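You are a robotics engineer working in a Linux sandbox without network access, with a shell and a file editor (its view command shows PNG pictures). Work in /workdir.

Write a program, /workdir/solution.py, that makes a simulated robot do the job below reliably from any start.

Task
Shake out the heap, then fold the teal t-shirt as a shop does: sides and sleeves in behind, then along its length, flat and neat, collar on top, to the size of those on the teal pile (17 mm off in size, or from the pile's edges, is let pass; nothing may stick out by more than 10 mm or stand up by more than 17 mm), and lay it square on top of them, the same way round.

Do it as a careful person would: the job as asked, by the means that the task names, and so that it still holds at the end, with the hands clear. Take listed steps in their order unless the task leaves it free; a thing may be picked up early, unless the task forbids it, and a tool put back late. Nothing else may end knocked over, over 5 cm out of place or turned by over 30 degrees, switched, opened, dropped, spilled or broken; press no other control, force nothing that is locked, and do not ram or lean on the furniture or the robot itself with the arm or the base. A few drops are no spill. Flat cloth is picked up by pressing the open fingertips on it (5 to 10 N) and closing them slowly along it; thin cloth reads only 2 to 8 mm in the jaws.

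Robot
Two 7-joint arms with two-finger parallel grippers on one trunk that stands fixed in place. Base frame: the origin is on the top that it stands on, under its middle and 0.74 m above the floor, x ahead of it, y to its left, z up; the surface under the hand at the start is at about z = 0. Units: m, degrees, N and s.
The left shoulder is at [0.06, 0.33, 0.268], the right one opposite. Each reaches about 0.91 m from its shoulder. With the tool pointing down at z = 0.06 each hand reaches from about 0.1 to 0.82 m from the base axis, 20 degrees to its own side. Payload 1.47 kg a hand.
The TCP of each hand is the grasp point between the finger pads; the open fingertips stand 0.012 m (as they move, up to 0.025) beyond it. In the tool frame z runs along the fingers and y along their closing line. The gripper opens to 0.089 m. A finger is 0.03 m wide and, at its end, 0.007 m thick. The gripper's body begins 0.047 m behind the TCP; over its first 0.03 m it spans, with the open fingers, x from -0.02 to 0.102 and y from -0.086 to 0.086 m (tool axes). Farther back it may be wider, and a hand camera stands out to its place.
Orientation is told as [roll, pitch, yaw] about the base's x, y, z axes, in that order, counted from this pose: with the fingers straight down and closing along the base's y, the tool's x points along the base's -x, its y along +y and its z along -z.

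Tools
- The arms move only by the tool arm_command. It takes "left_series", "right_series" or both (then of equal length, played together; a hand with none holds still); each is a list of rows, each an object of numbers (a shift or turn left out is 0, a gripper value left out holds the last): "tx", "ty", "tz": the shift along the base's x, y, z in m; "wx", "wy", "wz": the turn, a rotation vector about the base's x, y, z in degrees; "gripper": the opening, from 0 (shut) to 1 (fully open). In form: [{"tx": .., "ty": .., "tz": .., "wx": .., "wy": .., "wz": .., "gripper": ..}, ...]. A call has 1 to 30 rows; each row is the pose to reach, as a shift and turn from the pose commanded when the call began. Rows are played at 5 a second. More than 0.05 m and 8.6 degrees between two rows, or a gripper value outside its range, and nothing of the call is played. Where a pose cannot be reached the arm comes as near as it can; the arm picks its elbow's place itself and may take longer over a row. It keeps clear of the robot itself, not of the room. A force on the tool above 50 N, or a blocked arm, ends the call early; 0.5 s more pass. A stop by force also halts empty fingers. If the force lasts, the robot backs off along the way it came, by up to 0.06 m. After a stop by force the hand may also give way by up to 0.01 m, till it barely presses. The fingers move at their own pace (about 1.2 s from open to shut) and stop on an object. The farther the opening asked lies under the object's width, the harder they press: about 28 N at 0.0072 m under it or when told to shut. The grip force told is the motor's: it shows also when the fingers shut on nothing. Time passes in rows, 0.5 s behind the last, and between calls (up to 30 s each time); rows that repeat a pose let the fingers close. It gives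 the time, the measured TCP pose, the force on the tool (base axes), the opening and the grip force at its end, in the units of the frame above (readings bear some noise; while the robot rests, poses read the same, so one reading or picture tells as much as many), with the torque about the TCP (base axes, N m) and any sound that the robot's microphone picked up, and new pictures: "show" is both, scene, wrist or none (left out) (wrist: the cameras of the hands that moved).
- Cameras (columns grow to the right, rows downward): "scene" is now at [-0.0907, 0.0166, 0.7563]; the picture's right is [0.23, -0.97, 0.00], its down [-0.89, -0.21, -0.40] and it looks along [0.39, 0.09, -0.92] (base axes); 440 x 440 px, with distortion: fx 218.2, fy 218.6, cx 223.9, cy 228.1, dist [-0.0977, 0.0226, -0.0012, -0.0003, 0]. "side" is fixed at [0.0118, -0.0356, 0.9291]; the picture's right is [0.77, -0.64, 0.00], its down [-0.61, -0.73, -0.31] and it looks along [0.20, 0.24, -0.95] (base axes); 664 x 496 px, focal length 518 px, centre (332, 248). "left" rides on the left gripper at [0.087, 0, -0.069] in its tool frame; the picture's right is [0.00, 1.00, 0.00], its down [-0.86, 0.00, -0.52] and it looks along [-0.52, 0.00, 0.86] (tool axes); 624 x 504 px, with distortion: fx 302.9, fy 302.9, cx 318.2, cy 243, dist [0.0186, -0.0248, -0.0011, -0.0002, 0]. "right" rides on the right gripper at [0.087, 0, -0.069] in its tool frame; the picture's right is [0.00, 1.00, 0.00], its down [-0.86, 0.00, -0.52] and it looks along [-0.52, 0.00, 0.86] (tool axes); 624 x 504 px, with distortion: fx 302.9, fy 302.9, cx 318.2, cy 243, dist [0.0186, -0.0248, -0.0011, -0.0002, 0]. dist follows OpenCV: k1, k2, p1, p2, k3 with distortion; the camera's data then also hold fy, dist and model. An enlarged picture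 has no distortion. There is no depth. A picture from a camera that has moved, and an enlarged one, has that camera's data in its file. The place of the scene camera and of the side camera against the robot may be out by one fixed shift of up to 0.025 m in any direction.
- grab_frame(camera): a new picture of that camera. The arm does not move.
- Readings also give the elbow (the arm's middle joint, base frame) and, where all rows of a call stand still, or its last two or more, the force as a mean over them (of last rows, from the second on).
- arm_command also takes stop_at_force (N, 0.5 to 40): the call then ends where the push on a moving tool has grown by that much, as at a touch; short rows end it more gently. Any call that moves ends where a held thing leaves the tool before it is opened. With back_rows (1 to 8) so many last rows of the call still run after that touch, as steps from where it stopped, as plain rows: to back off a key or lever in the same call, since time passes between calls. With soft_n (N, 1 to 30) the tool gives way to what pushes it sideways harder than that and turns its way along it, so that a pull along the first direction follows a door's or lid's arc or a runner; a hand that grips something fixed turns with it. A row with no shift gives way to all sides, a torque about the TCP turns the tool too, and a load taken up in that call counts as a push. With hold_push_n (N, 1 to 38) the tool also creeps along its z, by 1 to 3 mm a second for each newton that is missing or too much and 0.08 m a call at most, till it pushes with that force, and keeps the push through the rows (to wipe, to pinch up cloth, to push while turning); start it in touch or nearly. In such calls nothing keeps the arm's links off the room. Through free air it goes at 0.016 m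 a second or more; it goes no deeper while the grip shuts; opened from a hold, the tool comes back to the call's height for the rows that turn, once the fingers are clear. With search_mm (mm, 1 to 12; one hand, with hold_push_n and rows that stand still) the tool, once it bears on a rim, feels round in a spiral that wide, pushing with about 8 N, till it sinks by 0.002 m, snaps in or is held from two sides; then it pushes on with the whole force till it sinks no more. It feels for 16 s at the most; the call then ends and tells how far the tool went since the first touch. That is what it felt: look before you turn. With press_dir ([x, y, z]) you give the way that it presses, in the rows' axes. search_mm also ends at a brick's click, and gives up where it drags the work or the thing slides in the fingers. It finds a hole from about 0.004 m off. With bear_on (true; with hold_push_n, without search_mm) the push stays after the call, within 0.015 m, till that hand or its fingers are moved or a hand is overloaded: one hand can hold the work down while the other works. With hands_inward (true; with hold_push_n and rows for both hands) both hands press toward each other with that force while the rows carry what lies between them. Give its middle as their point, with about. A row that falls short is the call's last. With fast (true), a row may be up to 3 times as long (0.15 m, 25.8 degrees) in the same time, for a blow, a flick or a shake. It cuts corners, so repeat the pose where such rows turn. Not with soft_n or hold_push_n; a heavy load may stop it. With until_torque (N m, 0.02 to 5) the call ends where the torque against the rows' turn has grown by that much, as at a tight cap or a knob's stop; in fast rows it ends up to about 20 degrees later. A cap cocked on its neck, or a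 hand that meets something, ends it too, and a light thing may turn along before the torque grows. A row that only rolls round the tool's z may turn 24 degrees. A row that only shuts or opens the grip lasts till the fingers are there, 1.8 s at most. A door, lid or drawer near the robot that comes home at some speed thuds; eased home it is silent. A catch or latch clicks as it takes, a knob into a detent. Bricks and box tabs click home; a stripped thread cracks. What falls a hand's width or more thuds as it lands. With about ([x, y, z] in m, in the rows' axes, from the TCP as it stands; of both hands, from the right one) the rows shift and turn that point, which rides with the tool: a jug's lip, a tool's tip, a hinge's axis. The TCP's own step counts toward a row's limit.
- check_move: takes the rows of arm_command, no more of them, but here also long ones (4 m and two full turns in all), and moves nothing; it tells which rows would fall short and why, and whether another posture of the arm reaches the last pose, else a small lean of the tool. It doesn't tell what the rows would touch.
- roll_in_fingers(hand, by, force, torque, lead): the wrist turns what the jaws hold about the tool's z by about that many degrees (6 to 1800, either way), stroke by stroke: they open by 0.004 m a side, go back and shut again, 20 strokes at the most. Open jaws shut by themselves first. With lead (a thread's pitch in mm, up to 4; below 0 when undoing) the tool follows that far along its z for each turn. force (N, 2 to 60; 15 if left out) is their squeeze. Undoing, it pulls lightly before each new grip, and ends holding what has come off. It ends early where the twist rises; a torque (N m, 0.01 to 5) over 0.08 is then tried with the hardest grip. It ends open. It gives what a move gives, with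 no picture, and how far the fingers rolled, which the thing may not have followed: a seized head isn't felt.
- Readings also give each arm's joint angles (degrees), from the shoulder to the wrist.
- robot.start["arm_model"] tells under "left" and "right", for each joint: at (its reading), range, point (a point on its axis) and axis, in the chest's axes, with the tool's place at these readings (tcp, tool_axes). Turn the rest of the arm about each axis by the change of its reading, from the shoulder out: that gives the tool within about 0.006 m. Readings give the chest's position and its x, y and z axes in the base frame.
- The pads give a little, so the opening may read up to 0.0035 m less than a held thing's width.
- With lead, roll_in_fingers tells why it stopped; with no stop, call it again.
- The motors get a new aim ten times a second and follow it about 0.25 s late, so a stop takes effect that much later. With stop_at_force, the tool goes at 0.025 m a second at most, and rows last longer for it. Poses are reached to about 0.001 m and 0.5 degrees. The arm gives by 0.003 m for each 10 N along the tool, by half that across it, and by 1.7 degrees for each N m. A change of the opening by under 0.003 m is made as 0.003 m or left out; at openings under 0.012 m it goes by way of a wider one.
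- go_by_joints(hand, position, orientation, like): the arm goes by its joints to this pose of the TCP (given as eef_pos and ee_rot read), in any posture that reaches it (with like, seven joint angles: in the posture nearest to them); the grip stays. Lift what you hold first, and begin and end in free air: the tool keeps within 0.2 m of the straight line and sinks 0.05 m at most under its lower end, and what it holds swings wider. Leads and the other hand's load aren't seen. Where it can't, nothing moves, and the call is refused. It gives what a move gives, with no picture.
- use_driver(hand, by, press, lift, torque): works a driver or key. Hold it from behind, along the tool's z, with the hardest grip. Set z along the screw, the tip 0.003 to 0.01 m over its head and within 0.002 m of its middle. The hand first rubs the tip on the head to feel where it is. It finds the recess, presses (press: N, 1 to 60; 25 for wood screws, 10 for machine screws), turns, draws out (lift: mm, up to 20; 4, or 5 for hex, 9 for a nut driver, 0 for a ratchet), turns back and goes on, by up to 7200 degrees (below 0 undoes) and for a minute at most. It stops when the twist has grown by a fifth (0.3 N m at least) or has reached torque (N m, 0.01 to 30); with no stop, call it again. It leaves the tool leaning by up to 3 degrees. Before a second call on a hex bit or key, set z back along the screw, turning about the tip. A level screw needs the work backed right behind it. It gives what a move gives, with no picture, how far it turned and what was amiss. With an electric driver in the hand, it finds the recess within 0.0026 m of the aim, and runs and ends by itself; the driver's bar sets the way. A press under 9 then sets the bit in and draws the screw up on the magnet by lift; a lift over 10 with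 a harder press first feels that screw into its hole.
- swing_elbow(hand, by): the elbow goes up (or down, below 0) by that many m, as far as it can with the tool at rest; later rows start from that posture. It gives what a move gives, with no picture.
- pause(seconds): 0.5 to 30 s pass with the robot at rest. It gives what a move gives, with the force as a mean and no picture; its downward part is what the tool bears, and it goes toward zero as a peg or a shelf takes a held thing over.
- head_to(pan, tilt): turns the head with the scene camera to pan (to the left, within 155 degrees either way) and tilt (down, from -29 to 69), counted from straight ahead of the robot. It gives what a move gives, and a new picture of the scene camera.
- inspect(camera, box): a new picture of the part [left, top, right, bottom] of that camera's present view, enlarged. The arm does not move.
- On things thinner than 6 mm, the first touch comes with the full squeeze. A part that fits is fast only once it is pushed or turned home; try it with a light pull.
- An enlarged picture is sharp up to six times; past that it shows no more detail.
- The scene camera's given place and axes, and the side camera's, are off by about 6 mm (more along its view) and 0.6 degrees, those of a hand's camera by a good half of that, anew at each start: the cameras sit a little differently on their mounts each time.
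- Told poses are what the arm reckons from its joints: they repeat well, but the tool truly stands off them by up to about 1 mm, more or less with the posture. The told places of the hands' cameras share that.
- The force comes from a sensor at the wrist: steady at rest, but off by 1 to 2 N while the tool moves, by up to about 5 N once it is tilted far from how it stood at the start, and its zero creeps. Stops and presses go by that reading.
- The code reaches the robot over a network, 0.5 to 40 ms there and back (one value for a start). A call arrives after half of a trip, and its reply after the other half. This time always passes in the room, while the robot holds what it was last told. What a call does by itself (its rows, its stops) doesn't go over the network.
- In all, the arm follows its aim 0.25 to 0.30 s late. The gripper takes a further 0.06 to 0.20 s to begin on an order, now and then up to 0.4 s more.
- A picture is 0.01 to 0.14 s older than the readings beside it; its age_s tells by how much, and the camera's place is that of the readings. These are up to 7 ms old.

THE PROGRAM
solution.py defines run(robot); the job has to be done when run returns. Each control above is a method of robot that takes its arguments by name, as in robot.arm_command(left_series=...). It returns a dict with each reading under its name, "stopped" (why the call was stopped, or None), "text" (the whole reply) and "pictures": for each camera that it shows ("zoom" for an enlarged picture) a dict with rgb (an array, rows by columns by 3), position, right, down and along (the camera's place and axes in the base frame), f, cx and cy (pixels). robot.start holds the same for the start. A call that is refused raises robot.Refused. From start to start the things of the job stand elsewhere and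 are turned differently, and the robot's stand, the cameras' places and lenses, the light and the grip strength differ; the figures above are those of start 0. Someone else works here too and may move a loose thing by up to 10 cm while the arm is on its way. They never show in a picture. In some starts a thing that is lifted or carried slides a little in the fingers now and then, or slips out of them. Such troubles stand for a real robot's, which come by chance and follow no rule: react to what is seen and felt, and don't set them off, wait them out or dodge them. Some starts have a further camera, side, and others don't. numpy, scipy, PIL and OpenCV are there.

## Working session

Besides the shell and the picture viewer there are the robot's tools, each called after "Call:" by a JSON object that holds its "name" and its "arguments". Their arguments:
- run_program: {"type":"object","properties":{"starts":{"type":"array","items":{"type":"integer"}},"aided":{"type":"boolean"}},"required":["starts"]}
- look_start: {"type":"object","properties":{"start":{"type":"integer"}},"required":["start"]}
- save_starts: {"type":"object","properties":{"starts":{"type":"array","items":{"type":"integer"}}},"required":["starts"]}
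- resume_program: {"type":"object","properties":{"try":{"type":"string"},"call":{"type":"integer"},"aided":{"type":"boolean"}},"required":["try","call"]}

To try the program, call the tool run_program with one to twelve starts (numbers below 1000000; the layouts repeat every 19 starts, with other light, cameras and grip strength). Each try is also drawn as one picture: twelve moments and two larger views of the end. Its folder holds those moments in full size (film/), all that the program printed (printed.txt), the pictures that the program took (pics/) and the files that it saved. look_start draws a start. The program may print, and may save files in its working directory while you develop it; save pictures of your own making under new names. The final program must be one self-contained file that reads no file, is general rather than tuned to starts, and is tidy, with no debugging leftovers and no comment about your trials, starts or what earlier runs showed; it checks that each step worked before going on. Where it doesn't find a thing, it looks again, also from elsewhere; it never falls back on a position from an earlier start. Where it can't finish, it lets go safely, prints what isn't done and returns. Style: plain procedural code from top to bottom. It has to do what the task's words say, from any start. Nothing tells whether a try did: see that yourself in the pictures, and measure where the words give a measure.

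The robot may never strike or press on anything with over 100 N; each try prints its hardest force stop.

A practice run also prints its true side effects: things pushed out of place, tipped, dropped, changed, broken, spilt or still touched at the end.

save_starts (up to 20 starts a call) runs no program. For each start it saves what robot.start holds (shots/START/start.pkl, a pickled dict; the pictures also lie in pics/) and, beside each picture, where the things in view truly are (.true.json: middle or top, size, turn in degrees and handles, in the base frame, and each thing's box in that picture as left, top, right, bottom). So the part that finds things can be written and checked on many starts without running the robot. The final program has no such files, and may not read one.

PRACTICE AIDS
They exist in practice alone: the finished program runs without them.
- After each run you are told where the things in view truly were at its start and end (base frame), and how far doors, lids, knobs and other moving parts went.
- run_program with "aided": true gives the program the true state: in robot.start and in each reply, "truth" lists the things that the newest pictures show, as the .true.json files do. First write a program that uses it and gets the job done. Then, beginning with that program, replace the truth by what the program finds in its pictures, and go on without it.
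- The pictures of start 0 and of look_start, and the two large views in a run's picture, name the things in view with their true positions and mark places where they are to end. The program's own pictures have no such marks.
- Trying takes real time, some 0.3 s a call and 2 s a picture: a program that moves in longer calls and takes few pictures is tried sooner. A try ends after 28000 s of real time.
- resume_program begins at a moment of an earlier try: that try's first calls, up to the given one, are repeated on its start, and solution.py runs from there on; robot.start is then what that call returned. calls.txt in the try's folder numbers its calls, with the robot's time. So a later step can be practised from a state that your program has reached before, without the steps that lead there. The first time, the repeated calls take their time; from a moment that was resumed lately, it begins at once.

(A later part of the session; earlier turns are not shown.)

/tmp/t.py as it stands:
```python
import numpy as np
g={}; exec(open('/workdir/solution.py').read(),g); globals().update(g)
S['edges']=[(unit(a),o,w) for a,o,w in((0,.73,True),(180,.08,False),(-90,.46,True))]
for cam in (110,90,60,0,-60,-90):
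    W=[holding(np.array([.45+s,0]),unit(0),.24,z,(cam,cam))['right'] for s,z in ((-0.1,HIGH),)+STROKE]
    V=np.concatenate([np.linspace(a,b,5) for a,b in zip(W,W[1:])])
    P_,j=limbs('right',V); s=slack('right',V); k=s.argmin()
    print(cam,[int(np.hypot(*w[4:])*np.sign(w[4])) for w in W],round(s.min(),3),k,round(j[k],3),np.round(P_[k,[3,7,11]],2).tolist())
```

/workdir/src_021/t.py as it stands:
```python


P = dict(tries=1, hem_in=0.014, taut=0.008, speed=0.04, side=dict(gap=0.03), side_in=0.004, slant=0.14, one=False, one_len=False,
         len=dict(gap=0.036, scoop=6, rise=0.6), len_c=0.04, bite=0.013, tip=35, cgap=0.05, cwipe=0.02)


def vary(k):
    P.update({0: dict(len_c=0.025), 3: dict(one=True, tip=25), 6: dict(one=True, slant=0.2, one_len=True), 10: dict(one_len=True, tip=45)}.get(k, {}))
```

```bash
cd /workdir && cat src/a_body.py src/b_motion.py
```

```text
import itertools

import cv2
import numpy as np
from scipy.spatial.transform import Rotation as Rot

HANDS = ('left', 'right')
OTHER = {'left': 'right', 'right': 'left'}
BASE = {'left': np.array([0.06, 0.33]), 'right': np.array([0.06, -0.33])}
SHOULDER_Z = 0.268
DOWN = np.diag([-1.0, 1.0, -1.0])
FULL = 0.089
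SHELF_Z, SHELF_DEPTH = 0.70, 0.24       # room left along the wall behind the table for what hangs on it
S = {}


# ---------------------------------------------------------------- geometry
# A "stance" of a hand is [x, y, z, cam, tilt_x, tilt_y]: the lowest edge of the shut fingertips, the
# direction of its camera side and the way and angle that its fingertips lean (degrees).

def unit(a):
    return np.stack([np.cos(np.radians(a)), np.sin(np.radians(a))], -1)


def angle(v):
    v = np.asarray(v)
    return np.degrees(np.arctan2(v[..., 1], v[..., 0]))


def wrap(a):
    return (a + 180.0) % 360.0 - 180.0


def norm(v):
    return np.linalg.norm(v, axis=-1)


def normed(v):
    return v / np.maximum(norm(v), 1e-9)[..., None]


def left_of(v):
    return np.stack([-v[..., 1], v[..., 0]], -1)


def dot(a, b):
    return np.sum(a * b, -1)


def middle(o):
    return (o.max(0) + o.min(0)) / 2


def ring(centre, radius):
    return centre + radius * unit(np.arange(0.0, 360.0, 30.0))


def stance(h, xy, z, cam=None, tilt=(0.0, 0.0)):
    az = angle(np.asarray(xy)[:2] - BASE[h])
    return np.array([xy[0], xy[1], z, az if cam is None else az + wrap(cam - az), tilt[0], tilt[1]])


def raised(V, dz):
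    return V + np.array([0, 0, dz, 0, 0, 0])


def tip_offset(R):
    edge = np.clip(6 * R[..., 2, :2], -1, 1) * [0.015, 0.007]
    return 0.0245 * R[..., 2] - edge[..., :1] * R[..., 0] - edge[..., 1:] * R[..., 1]


def tool_pose(V):
    """TCP place and tool axes of stances."""
    V = np.asarray(V, float)
    flat = V.reshape(-1, 6)
    zero = np.zeros(len(flat))
    swing = Rot.from_rotvec(np.stack([flat[:, 5], -flat[:, 4], zero], 1), degrees=True)
    twist = Rot.from_rotvec(np.stack([zero, zero, flat[:, 3] + 180], 1), degrees=True)
    R = ((swing * twist).as_matrix() @ DOWN).reshape(V.shape[:-1] + (3, 3))
    return V[..., :3] - tip_offset(R), R


def stance_of(h, p, R):
    tilt = normed(R[:2, 2]) * np.degrees(np.arccos(np.clip(-R[2, 2], -1, 1)))
    swing = Rot.from_rotvec([tilt[1], -tilt[0], 0], degrees=True).as_matrix()
    tips = p + tip_offset(R)
    return stance(h, tips, tips[2], angle((swing.T @ R)[:, 0]), tilt)


# ---------------------------------------------------------------- room for the arms
HAND_BALLS = np.array([[0, 0, 0], [0, 0.035, -0.06], [0, -0.035, -0.06], [0.085, 0, -0.08],
                       [0, 0, -0.11], [0, 0, -0.175], [0, 0, -0.24]])
RADII = np.array([0.02, 0.035, 0.035, 0.032, 0.048, 0.045, 0.05,
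                  0.06, 0.05, 0.05, 0.06, 0.08, 0.07, 0.07, 0.09, 0.07, 0.065])


def limbs(h, V):
    """Balls that cover the arm with its elbow on top, and how far (m) its joints stay from their limits."""
    p, R = tool_pose(V)
    z = R[..., 2]
    shoulder = np.r_[BASE[h], SHOULDER_Z]
    flange = p - 0.247 * z
    fore = normed((flange - shoulder) * [1, 1, 0]) + [0, 0, 0.3]
    for _ in range(6):
        side = normed(fore - dot(fore, z)[..., None] * z)
        wrist = flange - 0.076 * side
        out = normed((wrist - shoulder) * [1, 1, 0])
        W = dot(wrist - shoulder, out) + 1j * (wrist[..., 2] - SHOULDER_Z)
        D = np.abs(W)
        E = 0.2977 * W / D * np.exp(1j * np.arccos(np.clip((D * D - 0.0347) / (0.5954 * D), -1, 1)))
        f = (W - E) / np.abs(W - E) * np.exp(-0.2225j)
        fore = f.real[..., None] * out + f.imag[..., None] * [0, 0, 1]
    arm = np.stack([W, W - 0.09 * f, W - 0.18 * f, W - 0.27 * f, E, 0.68 * E, 0.36 * E, 0 * E, 0 * E - 0.11j, 0 * E - 0.21j], -1)
    arm = shoulder + arm.real[..., None] * out[..., None, :] + arm.imag[..., None] * [0, 0, 1]
    hand = p[..., None, :] + np.einsum('...ij,kj->...ki', R, HAND_BALLS)
    bend = np.degrees(np.arccos(np.clip(dot(fore, z), -1, 1)))
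    roll = np.degrees(np.arccos(np.clip(dot(side, R[..., 0]), -1, 1)))
    up = normed([0, 0, 1] - fore[..., 2:] * fore)
    twist = np.degrees(np.arccos(np.clip(-dot(normed(z - dot(z, fore)[..., None] * fore), up), -1, 1)))
    joints = np.minimum.reduce([0.645 - D, (D - 0.175) / 1.5, (W.real - 0.07) / 2, (bend - 8) / 400, (160 - roll) / 800, (95 - twist) / 600])
    return np.concatenate([hand, arm], -2), joints


def room_around(P):
    """Least room (m) that an arm's balls leave to the walls, the shelf, the mast and the arm itself."""
    gaps = np.hypot(P[..., 0] - np.clip(P[..., 0], -0.08, np.where(P[..., 2] < 0.2, 0.05, 0.0)), P[..., 1]) - 0.035
    for normal, offset, wall in S['edges']:
        if wall:
            a = offset + 0.01 - P[..., :2] @ normal
            shelf = np.hypot(np.maximum(a - SHELF_DEPTH, 0), np.maximum(SHELF_Z - P[..., 2], 0))
            gaps = np.minimum.reduce([gaps, a, shelf if wall == 'back' else a])
    gaps[..., 1:7] = np.minimum(gaps[..., 1:7], P[..., 1:7, 2] + 0.02)
    own = norm(P[..., :7, None, :] - P[..., None, 14:, :]) - RADII[:7, None] - RADII[14:]
    return np.minimum((gaps - RADII)[..., :12].min(-1), own.min((-1, -2)) + 0.015)


def slack(h, V):
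    """Least room (m) that stances leave, to the joints' limits and around the arm."""
    P, joints = limbs(h, V)
    return np.minimum(room_around(P), joints)


def apart(L, R):
    """Least distance between the two arms, from their balls."""
    L, R = L.astype(np.float32), R.astype(np.float32)
    d2 = dot(L, L)[..., :, None] + dot(R, R)[..., None, :] - 2 * L @ np.swapaxes(R, -1, -2)
    return (np.sqrt(np.maximum(d2, 0)) - RADII[:, None] - RADII).min((-1, -2))


ENOUGH = 0.025
HOVER = 0.06
NO_SPINS = (0.0,), (0.0,)
# Leans of a hand about its closing line, at the beginning and the end of a path.
ANY_LEAN = [(a, b) for a in range(-40, 51, 10) for b in range(-40, 51, 10) if abs(a - b) <= 50]
STEADY_LEAN = [(a, a) for a in range(-40, 41, 5)]
SLOW_LEAN = [(a, a + b) for a in range(-40, 41, 5) for b in (0, 15, -15, 30, -30) if abs(a + b) <= 50]


def with_hover(V):
    return np.concatenate([V, raised(V[..., [0, -1], :], HOVER)], -2)


def postures(h, way, keep, spins=(0.0,), leans=ANY_LEAN):
    """The best ways for a hand to follow a path of stances, leaning about its closing line, either side forward, turned by one of the spins."""
    az = angle(way[:, :2] - BASE[h])
    spin, flip, a, b = np.array([(s, f, a, b) for s in spins for f in (0.0, 180.0) for a, b in leans if a == b or len(way) > 1]).T
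    V = np.tile(way, (len(spin), 1, 1))
    V[..., 3] += (az[0] + wrap(way[0, 3] + spin + flip - az[0]) - way[0, 3])[:, None]
    V[..., 4:] += np.linspace(a, b, len(way)).T[..., None] * unit(V[..., 3])
    costs = (np.abs(a) + np.abs(b) + (1 if leans is ANY_LEAN else 4) * np.abs(a - b) + 2 * np.abs(spin)) * 6e-5 + np.abs(V[..., 3] - az).max(1) * 2e-5
    costs += 0.03 * max(norm(way[:, :2] - BASE[h]).max() - 0.45, 0)
    room = np.minimum(slack(h, with_hover(V)).min(1), ENOUGH)
    order = np.argsort(costs - room)
    rank = np.where(flip[order] > 0, np.cumsum(flip[order] > 0), np.cumsum(flip[order] == 0))
    best = order[rank <= keep]
    return V[best], room[best], costs[best]


def share_out(ways, keep=40, spins=NO_SPINS, orders=(HANDS, HANDS[::-1]), leans=ANY_LEAN):
    """Gives one or two paths to the hands. Returns the room that this leaves and each hand's stances, in the paths' order."""
    found = []
    for order in orders:
        sets = {h: postures(h, way, keep, spin, leans) for h, way, spin in zip(order, ways, spins)}
        if len(ways) == 1:
            V, room, cost = sets[order[0]]
            found.append((room[0] - cost[0], room[0], {order[0]: V[0]}))
            continue
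        (VL, room_l, cost_l), (VR, room_r, cost_r) = sets['left'], sets['right']
        room = np.minimum(room_l[:, None], room_r)
        if room.max() > -0.03:
            L, R = limbs('left', with_hover(VL))[0], limbs('right', with_hover(VR))[0]
            room = np.minimum(room, apart(L[:, None], R[None]).min(-1))
        else:
            room = room - 0.2
        score = room - cost_l[:, None] - cost_r
        i, j = np.unravel_index(score.argmax(), score.shape)
        found.append((score[i, j], room[i, j], {h: VL[i] if h == 'left' else VR[j] for h in order}))
    return max(found, key=lambda f: f[0])[1:]


def room_along(legs):
    """Least room that both arms have on straight ways through these legs."""
    ways = {h: np.concatenate([np.linspace(a[h], b[h], 6) for a, b in zip(legs, legs[1:])]) for h in HANDS}
    return min(min(slack(h, ways[h]).min() for h in HANDS), apart(*(limbs(h, ways[h])[0] for h in HANDS)).min())


# ---------------------------------------------------------------- moving
class Halt(Exception):
    """A move or a grasp did not come off; the step may be tried again."""


class Slip(Halt):
    """The cloth left a hand on the way; holds the legs that were still to go."""


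class Spoilt(Exception):
    """The shirt does not lie as a step needs it; it has to be shaken out anew."""


def measured(h):
    r = S['last']
    return np.array(r[h + '_eef_pos']), Rot.from_euler('xyz', r[h + '_ee_rot'], degrees=True).as_matrix() @ DOWN


def take_reading(reply, hands=()):
    """Keeps a reply; the named hands are from now on taken to be aimed where they stand."""
    S['last'] = reply
    for h in hands:
        S['aim'][h] = stance_of(h, *measured(h))
    return reply


def force(h):
    return np.array(S['last'][h + '_wrist_force'])


def opening(h):
    return S['last'][h + '_finger_gap']


def forward(h, q):
    """TCP place, tool axes and the joints' points and axes at these joint angles."""
    model = S['model'][h]
    turns = Rot.from_rotvec(normed(np.array(model['axis'])) * np.subtract(q, model['at'])[:, None], degrees=True).as_matrix()
    R, t, points, axes = np.eye(3), np.array(S['chest']), [], []
    for a, p, turn in zip(model['axis'], model['point'], turns):
        points.append(R @ p + t)
        axes.append(R @ a)
        t, R = t + R @ (p - turn @ p), R @ turn
    return R @ np.array(model['tcp']) + t, R @ np.array(model['tool_axes']).T, np.array(points), np.array(axes)


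def joint_step(h, q, p, R, free=slice(None)):
    """The least change of the free joints that takes the tool toward a pose."""
    t, Q, points, axes = forward(h, q)
    miss = np.r_[p - t, 0.3 * Rot.from_matrix(R @ Q.T).as_rotvec()]
    J = np.r_[np.cross(axes, t - points).T, 0.3 * axes.T][:, free]
    change = np.degrees(J.T @ np.linalg.solve(J @ J.T + 2e-5 * np.eye(6), miss))
    return change * min(1.0, 20.0 / max(np.abs(change).max(), 1e-9))


def upright_posture(h, V):
    """Joint angles for a stance, with the elbow on top."""
    p, R = tool_pose(V)
    sign = -1.0 if h == 'left' else 1.0
    az = angle((p - 0.2 * R[:, 2])[:2] - BASE[h])
    q = np.array([sign * az, 10.0, 0.0, 110.0, 0.0, 60.0, sign * wrap(az - V[3])])
    free = [0, 1, 3, 4, 5, 6]
    for _ in range(40):
        q[free] += joint_step(h, q, p, R, free)
    return wrap(q)


def jump(robot, h, V):
    """Goes by joints to a stance, in the posture with the elbow on top."""
    p, R = tool_pose(V)
    rpy = Rot.from_matrix(R @ DOWN.T).as_euler('xyz', degrees=True)
    reply = take_reading(robot.go_by_joints(hand=h, position=p.tolist(), orientation=rpy.tolist(), like=upright_posture(h, V).tolist()))
    remark(reply)  #dbg
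    S['aim'][h] = V
    if reply['stopped']:
        take_reading(reply, [h])
        raise Halt('an arm was stopped')


def centre_elbow(robot, h):
    """Brings an elbow back on top: by the joints where the hand may sway as much as that takes, else by a swing."""
    V = S['aim'][h]
    sway = max(min(0.25 * V[2], slack(h, V)), 0.003) if opening(h) > 0.012 else 0.004
    for swung in (False, True):
        halfway = (np.array(S['last'][h + '_joint angles']) + upright_posture(h, V)) / 2
        if V[2] > 0.04 and norm(forward(h, halfway)[0] - tool_pose(V)[0]) < sway:
            try:
                return jump(robot, h, V)
            except robot.Refused as why:  #dbg
                log('      refused', why)  #dbg
            except robot.Refused:
                pass
        if not swung:
            take_reading(robot.swing_elbow(hand=h, by=0.15))


def foreseen(h, way):
    """The balls that cover an arm as it follows stances: with the elbow on top, and as it drifts from its present posture."""
    q = np.array(S['last'][h + '_joint angles'])
    way = np.vstack([S['aim'][h], way])
    on_top = limbs(h, way)[0]
    P = on_top.copy()
    for k, V in enumerate(way):
        for pose in zip(*tool_pose(np.linspace(way[max(k - 1, 0)], V, 4)[1:])):
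            q += joint_step(h, q, *pose)
        _, _, points, axes = forward(h, q)
        fore = axes[4] * np.sign(axes[4] @ (points[4] - points[3]))
        P[k, 7:11] = points[4] - np.outer([0, 0.09, 0.18, 0.27], fore)
        P[k, 11:14] = points[1] + np.outer([1, 0.68, 0.36], points[3] - points[1])
    return on_top, P


def mind_elbows(robot, rows):
    """Brings elbows back on top that are about to drift too near to something. Returns how many rows can then be played."""
    count = len(next(iter(rows.values())))
    centred = []
    while True:
        balls = {h: foreseen(h, rows.get(h, np.zeros((0, 6)))) for h in HANDS}
        safe = {}
        for h in rows:
            drift = norm(balls[h][0][:, 11] - balls[h][1][:, 11])
            planned, room = (np.minimum(room_around(P), apart(P, balls[OTHER[h]][1])) for P in balls[h])
            S['drift'][h] = drift[0] if h in centred else min(S['drift'][h], drift[0])
            bad = drift > S['drift'][h] + np.where(room < np.minimum(planned - 0.008, 0.02), 0.012, 0.11)
            safe[h] = int(np.argmax(np.r_[bad[1:], True]))
            if h in centred or safe[h] < 2 and safe[h] < count: log('      elbow', h, S['last']['time'], np.round(drift[:3], 3), np.round(room[:3], 3))  #dbg
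        due = [h for h in rows if safe[h] < min(2, count) and h not in centred]
        if not due:
            return min(max(min(safe.values()), 2), count)
        centre_elbow(robot, due[0])
        centred.append(due[0])


def play(robot, rows, gaps, **options):
    """Plays rows of stances (hand -> array) with their openings (hand -> list)."""
    count, k = len(next(iter(rows.values()))), 0
    while k < count:
        size = 30 if 'fast' in options else mind_elbows(robot, {h: V[k:k + 30] for h, V in rows.items()})
        part = {h: V[k:k + size] for h, V in rows.items()}
        series = {}
        for h, V in part.items():
            p0, R0 = tool_pose(S['aim'][h])
            p, R = tool_pose(V)
            steps = np.c_[p - p0, Rot.from_matrix(R @ R0.T).as_rotvec(degrees=True)]
            series[h + '_series'] = [dict(zip(('tx', 'ty', 'tz', 'wx', 'wy', 'wz'), map(float, s))) for s in steps]
            for row, gap in zip(series[h + '_series'], gaps[h][k:]):
                if gap is not None:
                    row['gripper'] = min(float(gap) / FULL, 1.0)
        reply = take_reading(robot.arm_command(**series, **options))
        remark(reply)  #dbg
        if reply['stopped'] or 'out of reach' in reply['text']:
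            take_reading(reply, rows)
            if 'left the tool' not in str(reply['stopped']):
                raise Halt('an arm was stopped')
            k += int(sum(norm(V[:, :3] - S['aim'][h][:3]) + np.abs(wrap(V[:, 3] - S['aim'][h][3])) / 200 for h, V in part.items()).argmin())
            for h, V in rows.items():
                S['aim'][h][3] = V[k, 3] + wrap(S['aim'][h][3] - V[k, 3])
            raise Slip([dict({h: V[i] for h, V in rows.items()}, gap=next(iter(gaps.values()))[i]) for i in range(k, count)])
        for h, V in part.items():
            S['aim'][h] = np.array(V[-1])
        k += size


def glide(robot, *legs, step=0.045, turn=8.0, **options):
    """Goes through legs (hand -> stance). A leg may also give 'gap', its own 'step' and its least 'rows'."""
    hands = [h for h in HANDS if any(h in leg for leg in legs)]
    now = {h: S['aim'][h] for h in hands}
    rows, gaps = {h: [] for h in hands}, {h: [] for h in hands}
    for leg in legs:
        count = leg.get('rows', 1)
        for h in hands:
            p, R = tool_pose(np.linspace(now[h], leg.get(h, now[h]), 5))
            turned = np.degrees(Rot.from_matrix(R[1:] @ np.swapaxes(R[:-1], 1, 2)).magnitude())
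            count = max(count, 4 * norm(np.diff(p, axis=0)).max() / leg.get('step', step), 4 * turned.max() / turn)
        count = int(np.ceil(count))
        for h in hands:
            rows[h] += list(np.linspace(now[h], leg.get(h, now[h]), count + 1)[1:])
            gaps[h] += [leg.get('gap') if h in leg else None] * count
            now[h] = rows[h][-1]
    play(robot, {h: np.array(V) for h, V in rows.items()}, gaps, **options)


def past_slips(robot, *legs, **options):
    """Goes through legs, and goes on where the robot stops because cloth left a hand."""
    while legs:
        try:
            legs = glide(robot, *legs, **options)
        except Slip as slip:
            legs = slip.args[0][1:]


def grip(robot, hands, gap):
    take_reading(robot.arm_command(**{h + '_series': [{'gripper': gap / FULL}] for h in hands}))


def round_base(h, A, B, f):
    """Stances between two others, on a curve round the arm's base."""
    ends = []
    for V in (A, B):
        az, out = angle(V[:2] - BASE[h]), normed(V[:2] - BASE[h])
        ends.append([norm(V[:2] - BASE[h]), az, V[2], wrap(V[3] - az), V[4:] @ out, V[4:] @ left_of(out)])
    r, az, z, cam, ahead, aside = (np.array(ends[0]) + np.outer(f, np.subtract(ends[1], ends[0]))).T
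    out = unit(az)
    V = np.c_[BASE[h] + r[:, None] * out, z, az + cam, ahead[:, None] * out + aside[:, None] * left_of(out)]
    V[:, 3] += A[3] - (ends[0][1] + ends[0][3])
    return V


def resting(h):
    out = unit(30.0 if h == 'left' else -3.0)
    return stance(h, BASE[h] + 0.36 * out, 0.2, tilt=5 * out)


def travel(robot, goals, gap=None):
    """Takes empty hands through free air to stances. The other hand, unless it is shut, makes way if it has to."""
    start = dict(S['aim'])
    goals = {h: V for h, V in goals.items() if np.abs(V - start[h]).max() > 1e-6} or goals
    f = np.linspace(0, 1, 7)[1:]
    rest = {h: resting(h) for h in HANDS}
    plans = []
    for aside in ({}, rest) if len(goals) == 1 else ({},):
        end = {**start, **aside, **goals}
        lifted = {h: raised(V, max(HOVER - V[2], 0)) if end[h] is not V else V for h, V in start.items()}
        plans.append([lifted, end])
        for h in HANDS:
            o = OTHER[h]
            plans.append([lifted, {h: end[h], o: lifted[o]}, end])
            plans.append([lifted, {h: rest[h], o: end[o]}, end])
            plans.append([lifted, {h: rest[h], o: lifted[o]}, {h: rest[h], o: end[o]}, end])
    shut = [h for h in HANDS if h not in goals and opening(h) < 0.012]
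    best = None
    for plan in [plan for plan in plans if all(leg[h] is start[h] for leg in plan for h in shut)]:
        ways = {h: np.concatenate([round_base(h, a[h], b[h], f) for a, b in zip(plan, plan[1:])]) for h in HANDS}
        between = apart(*(limbs(h, ways[h])[0] for h in HANDS))
        room = np.minimum.reduce([slack(h, ways[h]) for h in HANDS] + [between])
        length = np.maximum(*(norm(np.diff(ways[h][:, :3], axis=0)) for h in HANDS)).sum()
        score = min(room.min(), ENOUGH) + 0.3 * min(room[-1], ENOUGH) + 0.1 * min(between[1:-2].min(), 0.08) - 0.005 * length - 0.001 * len(plan)
        if best is None or score > best[0]:
            best = score, plan, ways, room.min()
    _, plan, ways, room = best
    if room < 0.005: log('   travel room', round(room, 3), len(plan))  #dbg
    moving = [h for h in HANDS if np.abs(ways[h] - start[h]).max() > 1e-6] or list(goals)
    marks = {h: np.vstack([plan[0][h], ways[h]])[::2] for h in moving}
    for h in moving:
        marks[h][:, 3] = np.unwrap(marks[h][:, 3], period=360)
    legs = [dict({h: marks[h][i] for h in moving}, gap=gap if i else None) for i in range(len(marks[moving[0]]))]
    glide(robot, *legs[all(plan[0][h][2] == start[h][2] for h in moving):], step=0.049, turn=8.4)
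    for h in moving:
        V = S['aim'][h]
        S['aim'][h] = stance(h, V, V[2], V[3], V[4:])


def through(marks, spacing=0.04):
    """Places along the straight lines through some marks."""
    marks = np.array(marks, float)
    return np.vstack([marks[0]] + [np.linspace(a, b, int(norm(b - a) / spacing) + 2)[1:] for a, b in zip(marks, marks[1:])])


def free_way(h, points, cam=None):
    """Stances at these places that lean toward or away from the arm's base as little and as evenly as leaves it room."""
    leans = np.arange(-40, 71, 2.0)
    V = np.array([[stance(h, p, p[2], cam)] * len(leans) for p in points])
    V[..., 4:] = leans[:, None] * normed(V[..., :2] - BASE[h])
    wrist = norm(limbs(h, V)[0][..., 7, :2] - BASE[h])
    costs = np.abs(leans) * 2e-4 + 2 * np.maximum(ENOUGH - slack(h, V), 0) + 0.6 * np.maximum(0.15 - wrist, 0)
    change = 3e-4 * np.maximum(np.abs(leans[:, None] - leans) - 6, 0) ** 2
    for k in range(1, len(V)):
        costs[k] += (costs[k - 1] + change).min(1)
    best = [costs[-1].argmin()]
    for k in range(len(V) - 2, -1, -1):
        best.insert(0, (costs[k] + change[best[0]]).argmin())
    return V[np.arange(len(V)), best]


CAMERA = np.array([0.087, 0, -0.069])
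CAMERA_AXES = np.array([[0, 1, 0], [-0.856, 0, -0.517], [-0.517, 0, 0.856]])


def clear_of_fingers(u, v):
    """How far directions in a hand camera's view lie from its open fingers and from the picture's borders."""
    u = np.abs(u)
    past = np.maximum.reduce([0.13 - v, np.minimum(0.68 - v, 0.32 - u), 0.7 * (u - 0.42 - v)])
    return np.minimum.reduce([past, 1.0 - u, v + 0.78])


def viewpoint(points, height, hands=HANDS, sway=0.0):
    """A hand and a stance from which its camera, at a height, has a free view of these places, also when shifted sideways by sway."""
    hull = cv2.convexHull(points.astype(np.float32))[:, 0]
    hull = np.linspace(hull, np.roll(hull, 1, 0), 4)[1:].transpose(1, 0, 2).reshape(-1, 2)[::len(hull) // 12 + 1]
    target, half = middle(points), np.ptp(points, axis=0).mean() / 2
    lean, turn, aim = np.array(list(itertools.product(np.arange(-12.0, 46.0, 6.0), np.arange(-120.0, 121.0, 15.0), (-28, -23, -18, -13)))).T
    options = []
    for h in hands:
        cam = angle(target - BASE[h]) + turn
        ahead = np.tan(np.radians(lean + aim))
        V = np.c_[np.zeros((len(lean), 3)), cam, lean[:, None] * unit(cam)]
        p, R = tool_pose(V)
        eye = np.c_[target - (ahead * height)[:, None] * unit(cam), np.full(len(lean), height)]
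        V[:, :3] = eye - R @ CAMERA - p
        rays = (np.c_[hull, np.zeros(len(hull))] - eye[:, None]) @ R @ CAMERA_AXES.T
        framed = clear_of_fingers(rays[..., 0] / rays[..., 2], rays[..., 1] / rays[..., 2]).min(1)
        balls = limbs(h, V)[0]
        down = np.clip(1 - balls[:, 12:, 2:] / height, 0, 1)
        sight = norm(balls[:, 12:, :2] - eye[:, None, :2] - down * (target - eye[:, None, :2])) - RADII[12:] - down[..., 0] * half
        room = np.minimum(slack(h, V), norm(balls[:, 7, :2] - BASE[h]) - 0.13 - sway) - 0.5 * sway
        effort = np.maximum(norm(V[:, :3] - S['aim'][h][:3]) / 0.25, np.abs(wrap(S['aim'][h][3] - angle(S['aim'][h][:2] - BASE[h])) - turn) / 42)
        score = (np.minimum(room, ENOUGH) + 0.3 * np.minimum(sight.min(1), 0) + 0.3 * np.minimum(framed - 0.05, 0)
                 - 0.02 * np.abs(ahead) - 3e-5 * np.abs(turn) - 0.002 * effort)
        options.append((score.max() - 0.008 * (h == 'right'), h, V[score.argmax()]))
    _, h, V = max(options, key=lambda option: option[0])
    return h, stance(h, V, V[2], V[3], V[4:])


# ---------------------------------------------------------------- taking and letting go of cloth
def press(robot, spots, push, tolerance=1.7):
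    """Comes down from above on stances and corrects their height till each hand bears with this force."""
    zero = {h: force(h)[2] for h in spots}
    aim = dict(spots)
    glide(robot, {h: raised(V, 0.014) for h, V in aim.items()}, dict(aim, rows=2))
    for _ in range(4):
        felt = {h: force(h)[2] - zero[h] for h in spots}
        log('   press', {h[0]: (round(float(felt[h]), 1), round(float(aim[h][2]), 4)) for h in spots})  #dbg
        if all(abs(f - push) < tolerance for f in felt.values()):
            break
        aim = {h: raised(aim[h], np.clip((f - push) * 0.00055, -0.004, 0.006) - (0.001 if f < 0.7 else 0)) for h, f in felt.items()}
        glide(robot, dict(aim, rows=2))


def pinch(robot, spots, inward, gap, push=7.0, least=0.0014):
    """Presses the open fingertips on the cloth at stances and shuts them; a hand that misses tries farther inward."""
    travel(robot, {h: raised(V, HOVER) for h, V in spots.items()}, gap)
    S['seen'] = None
    for _ in range(3):
        press(robot, spots, push)
        grip(robot, spots, 0.0)
        tell('pinched', list(spots))  #dbg
        spots = {h: V + np.r_[0.004 * inward[h], 0, 0, 0, 0] for h, V in spots.items() if opening(h) < least}
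        if not spots:
            return
        gap, push = gap + 0.008, push + 1.0
        glide(robot, dict({h: raised(S['aim'][h], 0.006) for h in spots}, gap=0.012, rows=2),
              dict({h: raised(V, 0.03) for h, V in spots.items()}, gap=gap, rows=3))
    raise Halt('the fingers did not get hold of the cloth')


def let_go(robot):
    """Opens both hands where they are and takes them to rest."""
    for _ in range(3):
        try:
            take_reading(S['last'], HANDS)
            glide(robot, dict({h: raised(V, 0.004) for h, V in S['aim'].items()}, gap=0.04, rows=3),
                  {h: raised(V, np.clip(0.12 - V[2], 0.004, 0.06)) for h, V in S['aim'].items()})
            return travel(robot, {h: resting(h) for h in HANDS}, FULL)
        except (Halt, robot.Refused):
            pass
```

```bash
cd /workdir && cat src/c_see.py src/x_debug.py src/t.py
```

```text
# ---------------------------------------------------------------- pictures
def project(pic, P):
    d = np.asarray(P, float) - pic['position']
    z = d @ pic['along']
    x, y = d @ pic['right'] / np.maximum(z, 1e-3), d @ pic['down'] / np.maximum(z, 1e-3)
    r2 = x * x + y * y
    if pic.get('dist') is not None:
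        k1, k2, p1, p2, k3 = pic['dist']
        s = 1 + k1 * r2 + k2 * r2 ** 2 + k3 * r2 ** 3
        x, y = x * s + 2 * p1 * x * y + p2 * (r2 + 2 * x * x), y * s + p1 * (r2 + 2 * y * y) + 2 * p2 * x * y
    uv = np.stack([pic['f'] * x + pic['cx'], pic.get('fy', pic['f']) * y + pic['cy']], -1)
    return np.where(((z < 0.01) | (r2 > 2.6))[..., None], -1e4, uv)


def grid(centre, half, cell):
    """Places on a square of the table, with x along the columns and y along the rows."""
    a = np.arange(-half, half + cell / 2, cell)
    return np.stack(np.meshgrid(centre[0] + a, centre[1] + a), -1)


def sample(pic, image, G, z=0.0):
    """What an image of this picture shows at places of a grid, at height z."""
    uv = project(pic, np.dstack([G, np.broadcast_to(z, G.shape[:2])])).astype(np.float32)
    return cv2.remap(image.astype(np.float32), uv[..., 0], uv[..., 1], cv2.INTER_LINEAR)


def blur(image, sigma):
    return cv2.GaussianBlur(image.astype(np.float32), (0, 0), sigma)


def opened(mask, size):
    return cv2.morphologyEx(mask.astype(np.uint8), cv2.MORPH_OPEN, np.ones((size, size), np.uint8)) > 0


def grown(mask, size):
    return cv2.dilate(mask.astype(np.uint8), np.ones((size, size), np.uint8)) > 0


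def tealness(pic):
    r, g, b = blur(pic['rgb'], 0.8).transpose(2, 0, 1)
    return (np.minimum(g, 1.25 * b) - r) / (g + r + 20)


def shading(pic, fine, coarse):
    light = np.log(pic['rgb'].mean(2) + 5)
    return blur(light, fine) - blur(light, coarse)


def past_fingers(pic):
    """The part of a hand camera's picture that its open fingers leave free."""
    v, u = np.indices(pic['rgb'].shape[:2])
    return clear_of_fingers((u - pic['cx']) / pic['f'], (v - pic['cy']) / pic['f']) > 0


def patches(mask, G, least=0.004):
    """Outlines of the patches in a mask that cover at least that area, the largest first."""
    cell = G[0, 1, 0] - G[0, 0, 0]
    found = cv2.findContours(mask.astype(np.uint8), cv2.RETR_EXTERNAL, cv2.CHAIN_APPROX_NONE)[0]
    found = sorted((c for c in found if cv2.contourArea(c) * cell ** 2 >= least), key=cv2.contourArea, reverse=True)
    return [G[c[:, 0, 1], c[:, 0, 0]] for c in found]


def filled(o, G):
    cells = np.round((o - G[0, 0]) / (G[0, 1, 0] - G[0, 0, 0])).astype(np.int32)
    return cv2.fillPoly(np.zeros(G.shape[:2], np.uint8), [cells], 1) > 0


def area(o):
    return cv2.contourArea(o.astype(np.float32))


def depth_in(o, p):
    return cv2.pointPolygonTest(o.astype(np.float32), (float(p[0]), float(p[1])), True)


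def extent(o, p, u, half=0.008):
    """How far an outline reaches from p along u, within a narrow lane."""
    lane = np.abs((o - p) @ left_of(u)) < half
    if not lane.any():
        raise Spoilt('the cloth does not lie as it should')
    far = (o[lane] - p) @ u
    return float(np.median(far[far > far.max() - 0.02]))


def straightest(points, guess, span, both=True, cell=0.001):
    """The direction near a guess along which the points (and, with both, across which) line up best."""
    def sharpness(a):
        bins = [np.bincount(((c - c.min()) / cell).astype(int) + 8, minlength=1) for c in (points @ unit(a + 90), points @ unit(a))]
        return sum(np.sum(np.convolve(b, np.hanning(11)) ** 2) for b in bins[:1 + both])
    return max(guess + np.arange(-span, span + 0.1, 0.5), key=sharpness)


def heights(pics, G, low, high):
    """Height of the surface over a grid, from two pictures of a hand camera."""
    grains = [shading(pic, 0.8, 3) for pic in pics]
    levels = np.arange(low, high, 0.0015)
    scores = []
    for z in levels:
        a, b = (sample(pic, grain, G, z) for pic, grain in zip(pics, grains))
        scores.append(blur(a * b, 5) / np.sqrt(blur(a * a, 5) * blur(b * b, 5) + 1e-12))
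    return cv2.medianBlur(levels[np.argmax(scores, 0)].astype(np.float32), 5)


# ---------------------------------------------------------------- the table
ROOM = grid([0.4, 0.2], 0.95, 0.01)


def past_robot(pic):
    """The part of a picture that the arms and the mast leave free."""
    chains = [(np.array([[0, 0, 0], [-0.02, 0, 0.68]]), 0.045)]
    for h in HANDS:
        tcp, _, joints, _ = forward(h, S['last'][h + '_joint angles'])
        chains.append((np.vstack([np.r_[BASE[h], 0], joints[1:], tcp]), 0.095))
    free = np.ones(pic['rgb'].shape[:2], np.uint8)
    for chain, radius in chains:
        for p in np.linspace(chain[:-1], chain[1:], 12).reshape(-1, 3):
            u, v = project(pic, p)
            depth = (p - pic['position']) @ pic['along']
            if u > -1e3 and depth > 0.3:
                cv2.circle(free, (int(u), int(v)), int(pic['f'] * radius / depth), 0, -1)
    return free > 0


def top_view(pic, usable):
    """A picture laid on the table's plane: what it sees, its warmth, its greenness and its teal."""
    r, g, b = np.log(blur(pic['rgb'], 1.0) + 3).transpose(2, 0, 1)
    return dict(seen=sample(pic, usable, ROOM) > 0.99, warm=sample(pic, r - b, ROOM),
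                green=sample(pic, blur(g - 0.6 * r - 0.4 * b, 1.5), ROOM), teal=sample(pic, tealness(pic), ROOM) > 0.06)


def edge_lengths(view, normal):
    """For each offset along a normal, the length of line at which the table's colour gives way to another."""
    def at(name, k):
        return cv2.warpAffine(view[name].astype(np.float32), np.c_[np.eye(2), -k * normal], view[name].shape[::-1])
    usable = (at('plain', -1.5) > 0.99) & (at('plain', 1.5) > 0.99) & (at('warm', -1.5) > view['wood'] - 0.15)
    step = sum(np.clip((at(name, -1.5) - at(name, 1.5))[usable] / size, -1, 1) for name, size in (('warm', 0.2), ('green', 0.04)))
    return np.bincount(np.round(ROOM[usable] @ normal / 0.01).astype(int) + 200, step, 400) * 0.005


def table_edges(head_views, hand_views, near):
    """The table's edges as (outward normal, offset, wall). A wall is the one at the table's 'back' or one at an 'end'."""
    views = []
    for view in head_views + hand_views:
        plain = view['seen'] & ~grown(view['teal'], 5)
        close = plain & (norm(ROOM - near) < 0.45)
        if close.sum() > 200:
            wood = np.percentile(view['warm'][close], 70)
            views.append(dict(view, wood=wood, plain=plain & ~grown(view['warm'] > wood + 0.4, 5), rough=any(view is v for v in head_views)))
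    def lengths(a):
        return sum(np.convolve(edge_lengths(v, unit(a)), [0.1, 0.25, 0.3, 0.25, 0.1] if v['rough'] else [1.0], 'same') for v in views)
    def strength(a):
        return sum(lengths(a + turn).max() ** 2 for turn in (0, 90, 180, 270))
    along = max(np.arange(0.0, 90.0, 2.0), key=strength)
    along = max(along + np.arange(-1.5, 1.6, 0.5), key=strength)
    lines = []
    for a in along + np.array([0, 90, 180, 270]):
        found = lengths(a)
        found[:int(max(p @ unit(a) for p in (near, *BASE.values())) / 0.01) + 208] = 0
        k = np.argmax(found * np.linspace(1.6, 0.4, 400))
        if found[k] > 0.04:
            lines.append((unit(a), (k - 200) * 0.01))
    over = np.array([ROOM @ normal - offset for normal, offset in lines])
    edges = []
    for i, (normal, offset) in enumerate(lines):
        beyond = (over[i] > 0.03) & (over[i] < 0.25) & (np.delete(over, i, 0) < -0.05).all(0)
        before = (over < -0.03).all(0) & (over[i] > -0.25)
        drops = [np.median(tones[before & v['plain']], 0) - tones[beyond & v['plain']]
                 for v in views if (before & v['plain']).any() for tones in [np.dstack([v['warm'] - 4.5 * v['green'], v['green']])]]
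        if sum(map(len, drops)) > 50:
            greyer, redder = np.median(np.concatenate(drops), 0)
            log('   edge', int(angle(normal)), round(offset, 2), round(greyer, 2), round(redder, 3))  #dbg
            if greyer > 0.11 or redder > 0.012:
                edges.append((normal, offset, bool(greyer > 0.11)))
    backs = [wall and any(not w and n @ normal < -0.9 and o + offset < 1.0 for n, o, w in edges) for normal, offset, wall in edges]
    return [(normal, offset, wall and ('back' if back or not any(backs) else 'end')) for (normal, offset, wall), back in zip(edges, backs)]


# ---------------------------------------------------------------- the shirt in a picture
def body_frame(o, e):
    """Middle of the hem, direction to the collar and the body's width, from an outline and a rough direction."""
    for _ in range(2):
        s = o @ e - np.percentile(o @ e, 5)
        sides = o[(s > 0.035) & (s < 0.19)]
        if len(sides) < 20:
            raise Spoilt('the shirt does not lie open')
        e = unit(straightest(sides, angle(e), 20, both=False))
    t = sides @ left_of(e)
    mid = (t.max() + t.min()) / 2
    low, high = np.median(t[t < mid]), np.median(t[t > mid])
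    centre = (sides @ e).mean() * e + (low + high) / 2 * left_of(e)
    return centre - extent(o, centre, -e, 0.07) * e, e, high - low


def print_mask(teal, red, inside):
    return ~grown(~inside, 5) & (teal < 0.55 * np.median(teal[inside])) & (red > 1.2 * np.median(red[inside]))


def printed(pic, o, z):
    """Outlines of the print within a piece of teal cloth, the largest first."""
    G = grid(middle(o), np.ptp(o, axis=0).max() / 2 + 0.01, 0.001)
    return patches(print_mask(sample(pic, tealness(pic), G, z), sample(pic, pic['rgb'][..., 0], G, z), filled(o, G)), G, 1e-5)


def print_pose(pic, o, z):
    """Middle of the printed disc and the direction across the wings in it, if they show."""
    marks = printed(pic, o, z)
    if not marks or not 0.004 < area(marks[0]) < 0.011:
        return None
    G = grid(middle(marks[0]), 0.09, 0.001)
    emblem = filled(marks[0], G)
    disc = cv2.morphologyEx(emblem.astype(np.uint8), cv2.MORPH_OPEN, cv2.getStructuringElement(cv2.MORPH_ELLIPSE, (51, 51))) > 0
    wings = G[emblem & ~grown(disc, 11)]
    if not disc.any() or len(wings) < 30:
        return None
    return G[disc].mean(0), np.linalg.svd(wings - wings.mean(0), full_matrices=False)[2][1]


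import time, traceback


def log(*a):
    with open('log.txt', 'a') as f:
        print(*a, file=f)


def remark(r):
    keys = ('time', 'left_', 'right_', 'chest', 'head pan', 'pictures')
    x = ' / '.join(l for l in r['text'].split('\n') if not l.startswith(keys) and 'joints allow' not in l and 'so far' not in l)
    if x:
        log('   >>', r['time'], x[:300], [(r[h + '_elbow'], r[h + '_eef_pos']) for h in HANDS] if r['stopped'] else '')


def tell(tag, hands=HANDS):
    r = S['last']
    log(tag, 't', r['time'], *[
        f"| {h[0]} {np.round(r[h+'_eef_pos'],3).tolist()} F{r[h+'_wrist_force'][2]} gap {r[h+'_finger_gap']} q{[int(a) for a in r[h+'_joint angles']]}" for h in hands])


def truth(r):
    for t in r.get('truth', []) or []:
        if t['name'].startswith('folded') and t['centre'][2] > 0.02:
            log('    truth pile', t['centre'], t['yaw'])
        if t['name'] == 'teal t-shirt':
            log('    truth', {k: v for k, v in t.items() if k not in ('name', 'box', 'own_corners')})


def save(name, im):
    S['n'] = S.get('n', 0) + 1
    cv2.imwrite('m%02d_%s.png' % (S['n'], name), np.clip(im, 0, 255).astype('u1'))


def upright(im):
    return np.ascontiguousarray(np.swapaxes(im, 0, 1)[::-1, ::-1])


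def keep(name, pic, o, z):
    G = grid(middle(o), 0.15, 0.001) if name == 'packet' else grid(middle(o), 0.3, 0.002)
    save(name, upright(sample(pic, pic['rgb'], G, z)[..., ::-1]))


def keep_relief(name, pics, G, H, low):
    rgb = sample(pics[0], pics[0]['rgb'], G, low + 0.02)
    col = cv2.applyColorMap(np.clip((H - low) / 0.05 * 255, 0, 255).astype('u1'), cv2.COLORMAP_JET)
    found = patches(sample(pics[0], tealness(pics[0]), G, low + 0.015) > 0.06, G)
    if found:
        inside = filled(found[0], G)
        col[~inside] //= 4
        core = ~grown(~inside, 21)
        log('relief', name, 'median %.3f p95 %.3f p99.5 %.3f' % tuple(np.percentile(H[core] - low, [50, 95, 99.5])))
    if name in ('piled', 'patted'):
        p = S['pile']
        box = [p['centre'] + a * p['length'] / 2 * p['up'] + b * p['width'] / 2 * left_of(p['up']) for a, b in ((1, 1), (1, -1), (-1, -1), (-1, 1))]
        cv2.polylines(rgb, [np.round((np.array(box) - G[0, 0]) / 0.001).astype(np.int32)], True, (255, 0, 0), 1)
    save('r' + name, np.hstack([upright(rgb[..., ::-1])[20:-20, 20:-20], upright(col)[20:-20, 20:-20]]))


def closeup(robot, h, name):
    pic = robot.grab_frame(camera=h)['pictures'][h]
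    save(name, pic['rgb'][60:440, 60:560, ::-1])


STARTS = {0: 0.3728, 1: 0.3552, 2: 0.3408, 3: 0.3995, 4: 0.3771, 5: 0.3693, 6: 0.4629, 7: 0.3525, 8: 0.3837, 9: 0.3892, 10: 0.3426, 11: 0.3935, 12: 0.3476, 13: 0.4137, 14: 0.477, 15: 0.4228, 16: 0.4168, 17: 0.3526, 18: 0.3707}


def which(robot):
    x = robot.start['left_eef_pos'][0]
    return min(STARTS, key=lambda k: abs(STARTS[k] - x))


def run(robot):
    try:
        vary(which(robot))
        work(robot)
        tell('end')
    except Exception:
        log(traceback.format_exc())


P = dict(tries=1, hem_in=0.014, taut=0.008, speed=0.04, side=dict(gap=0.03, rise=0.8), side_in=0.004, slant=0.14, one=False, side_c=0.009, taper=0.004,
         width=0.185, length=0.23, len=dict(gap=0.036, scoop=6, rise=0.6), len_c=0.045, len_in=0.016, bite=0.013, tip=0, cgap=0.05, cpush=6.5, c_in=0.01, c_z=0.012,
         c_half=0.072, c_taut=0.003, pat_strip=False, pat_gap=0.025, flat=0.027, pat_z=-0.006, rounds=1)


def vary(k):
    pass
```

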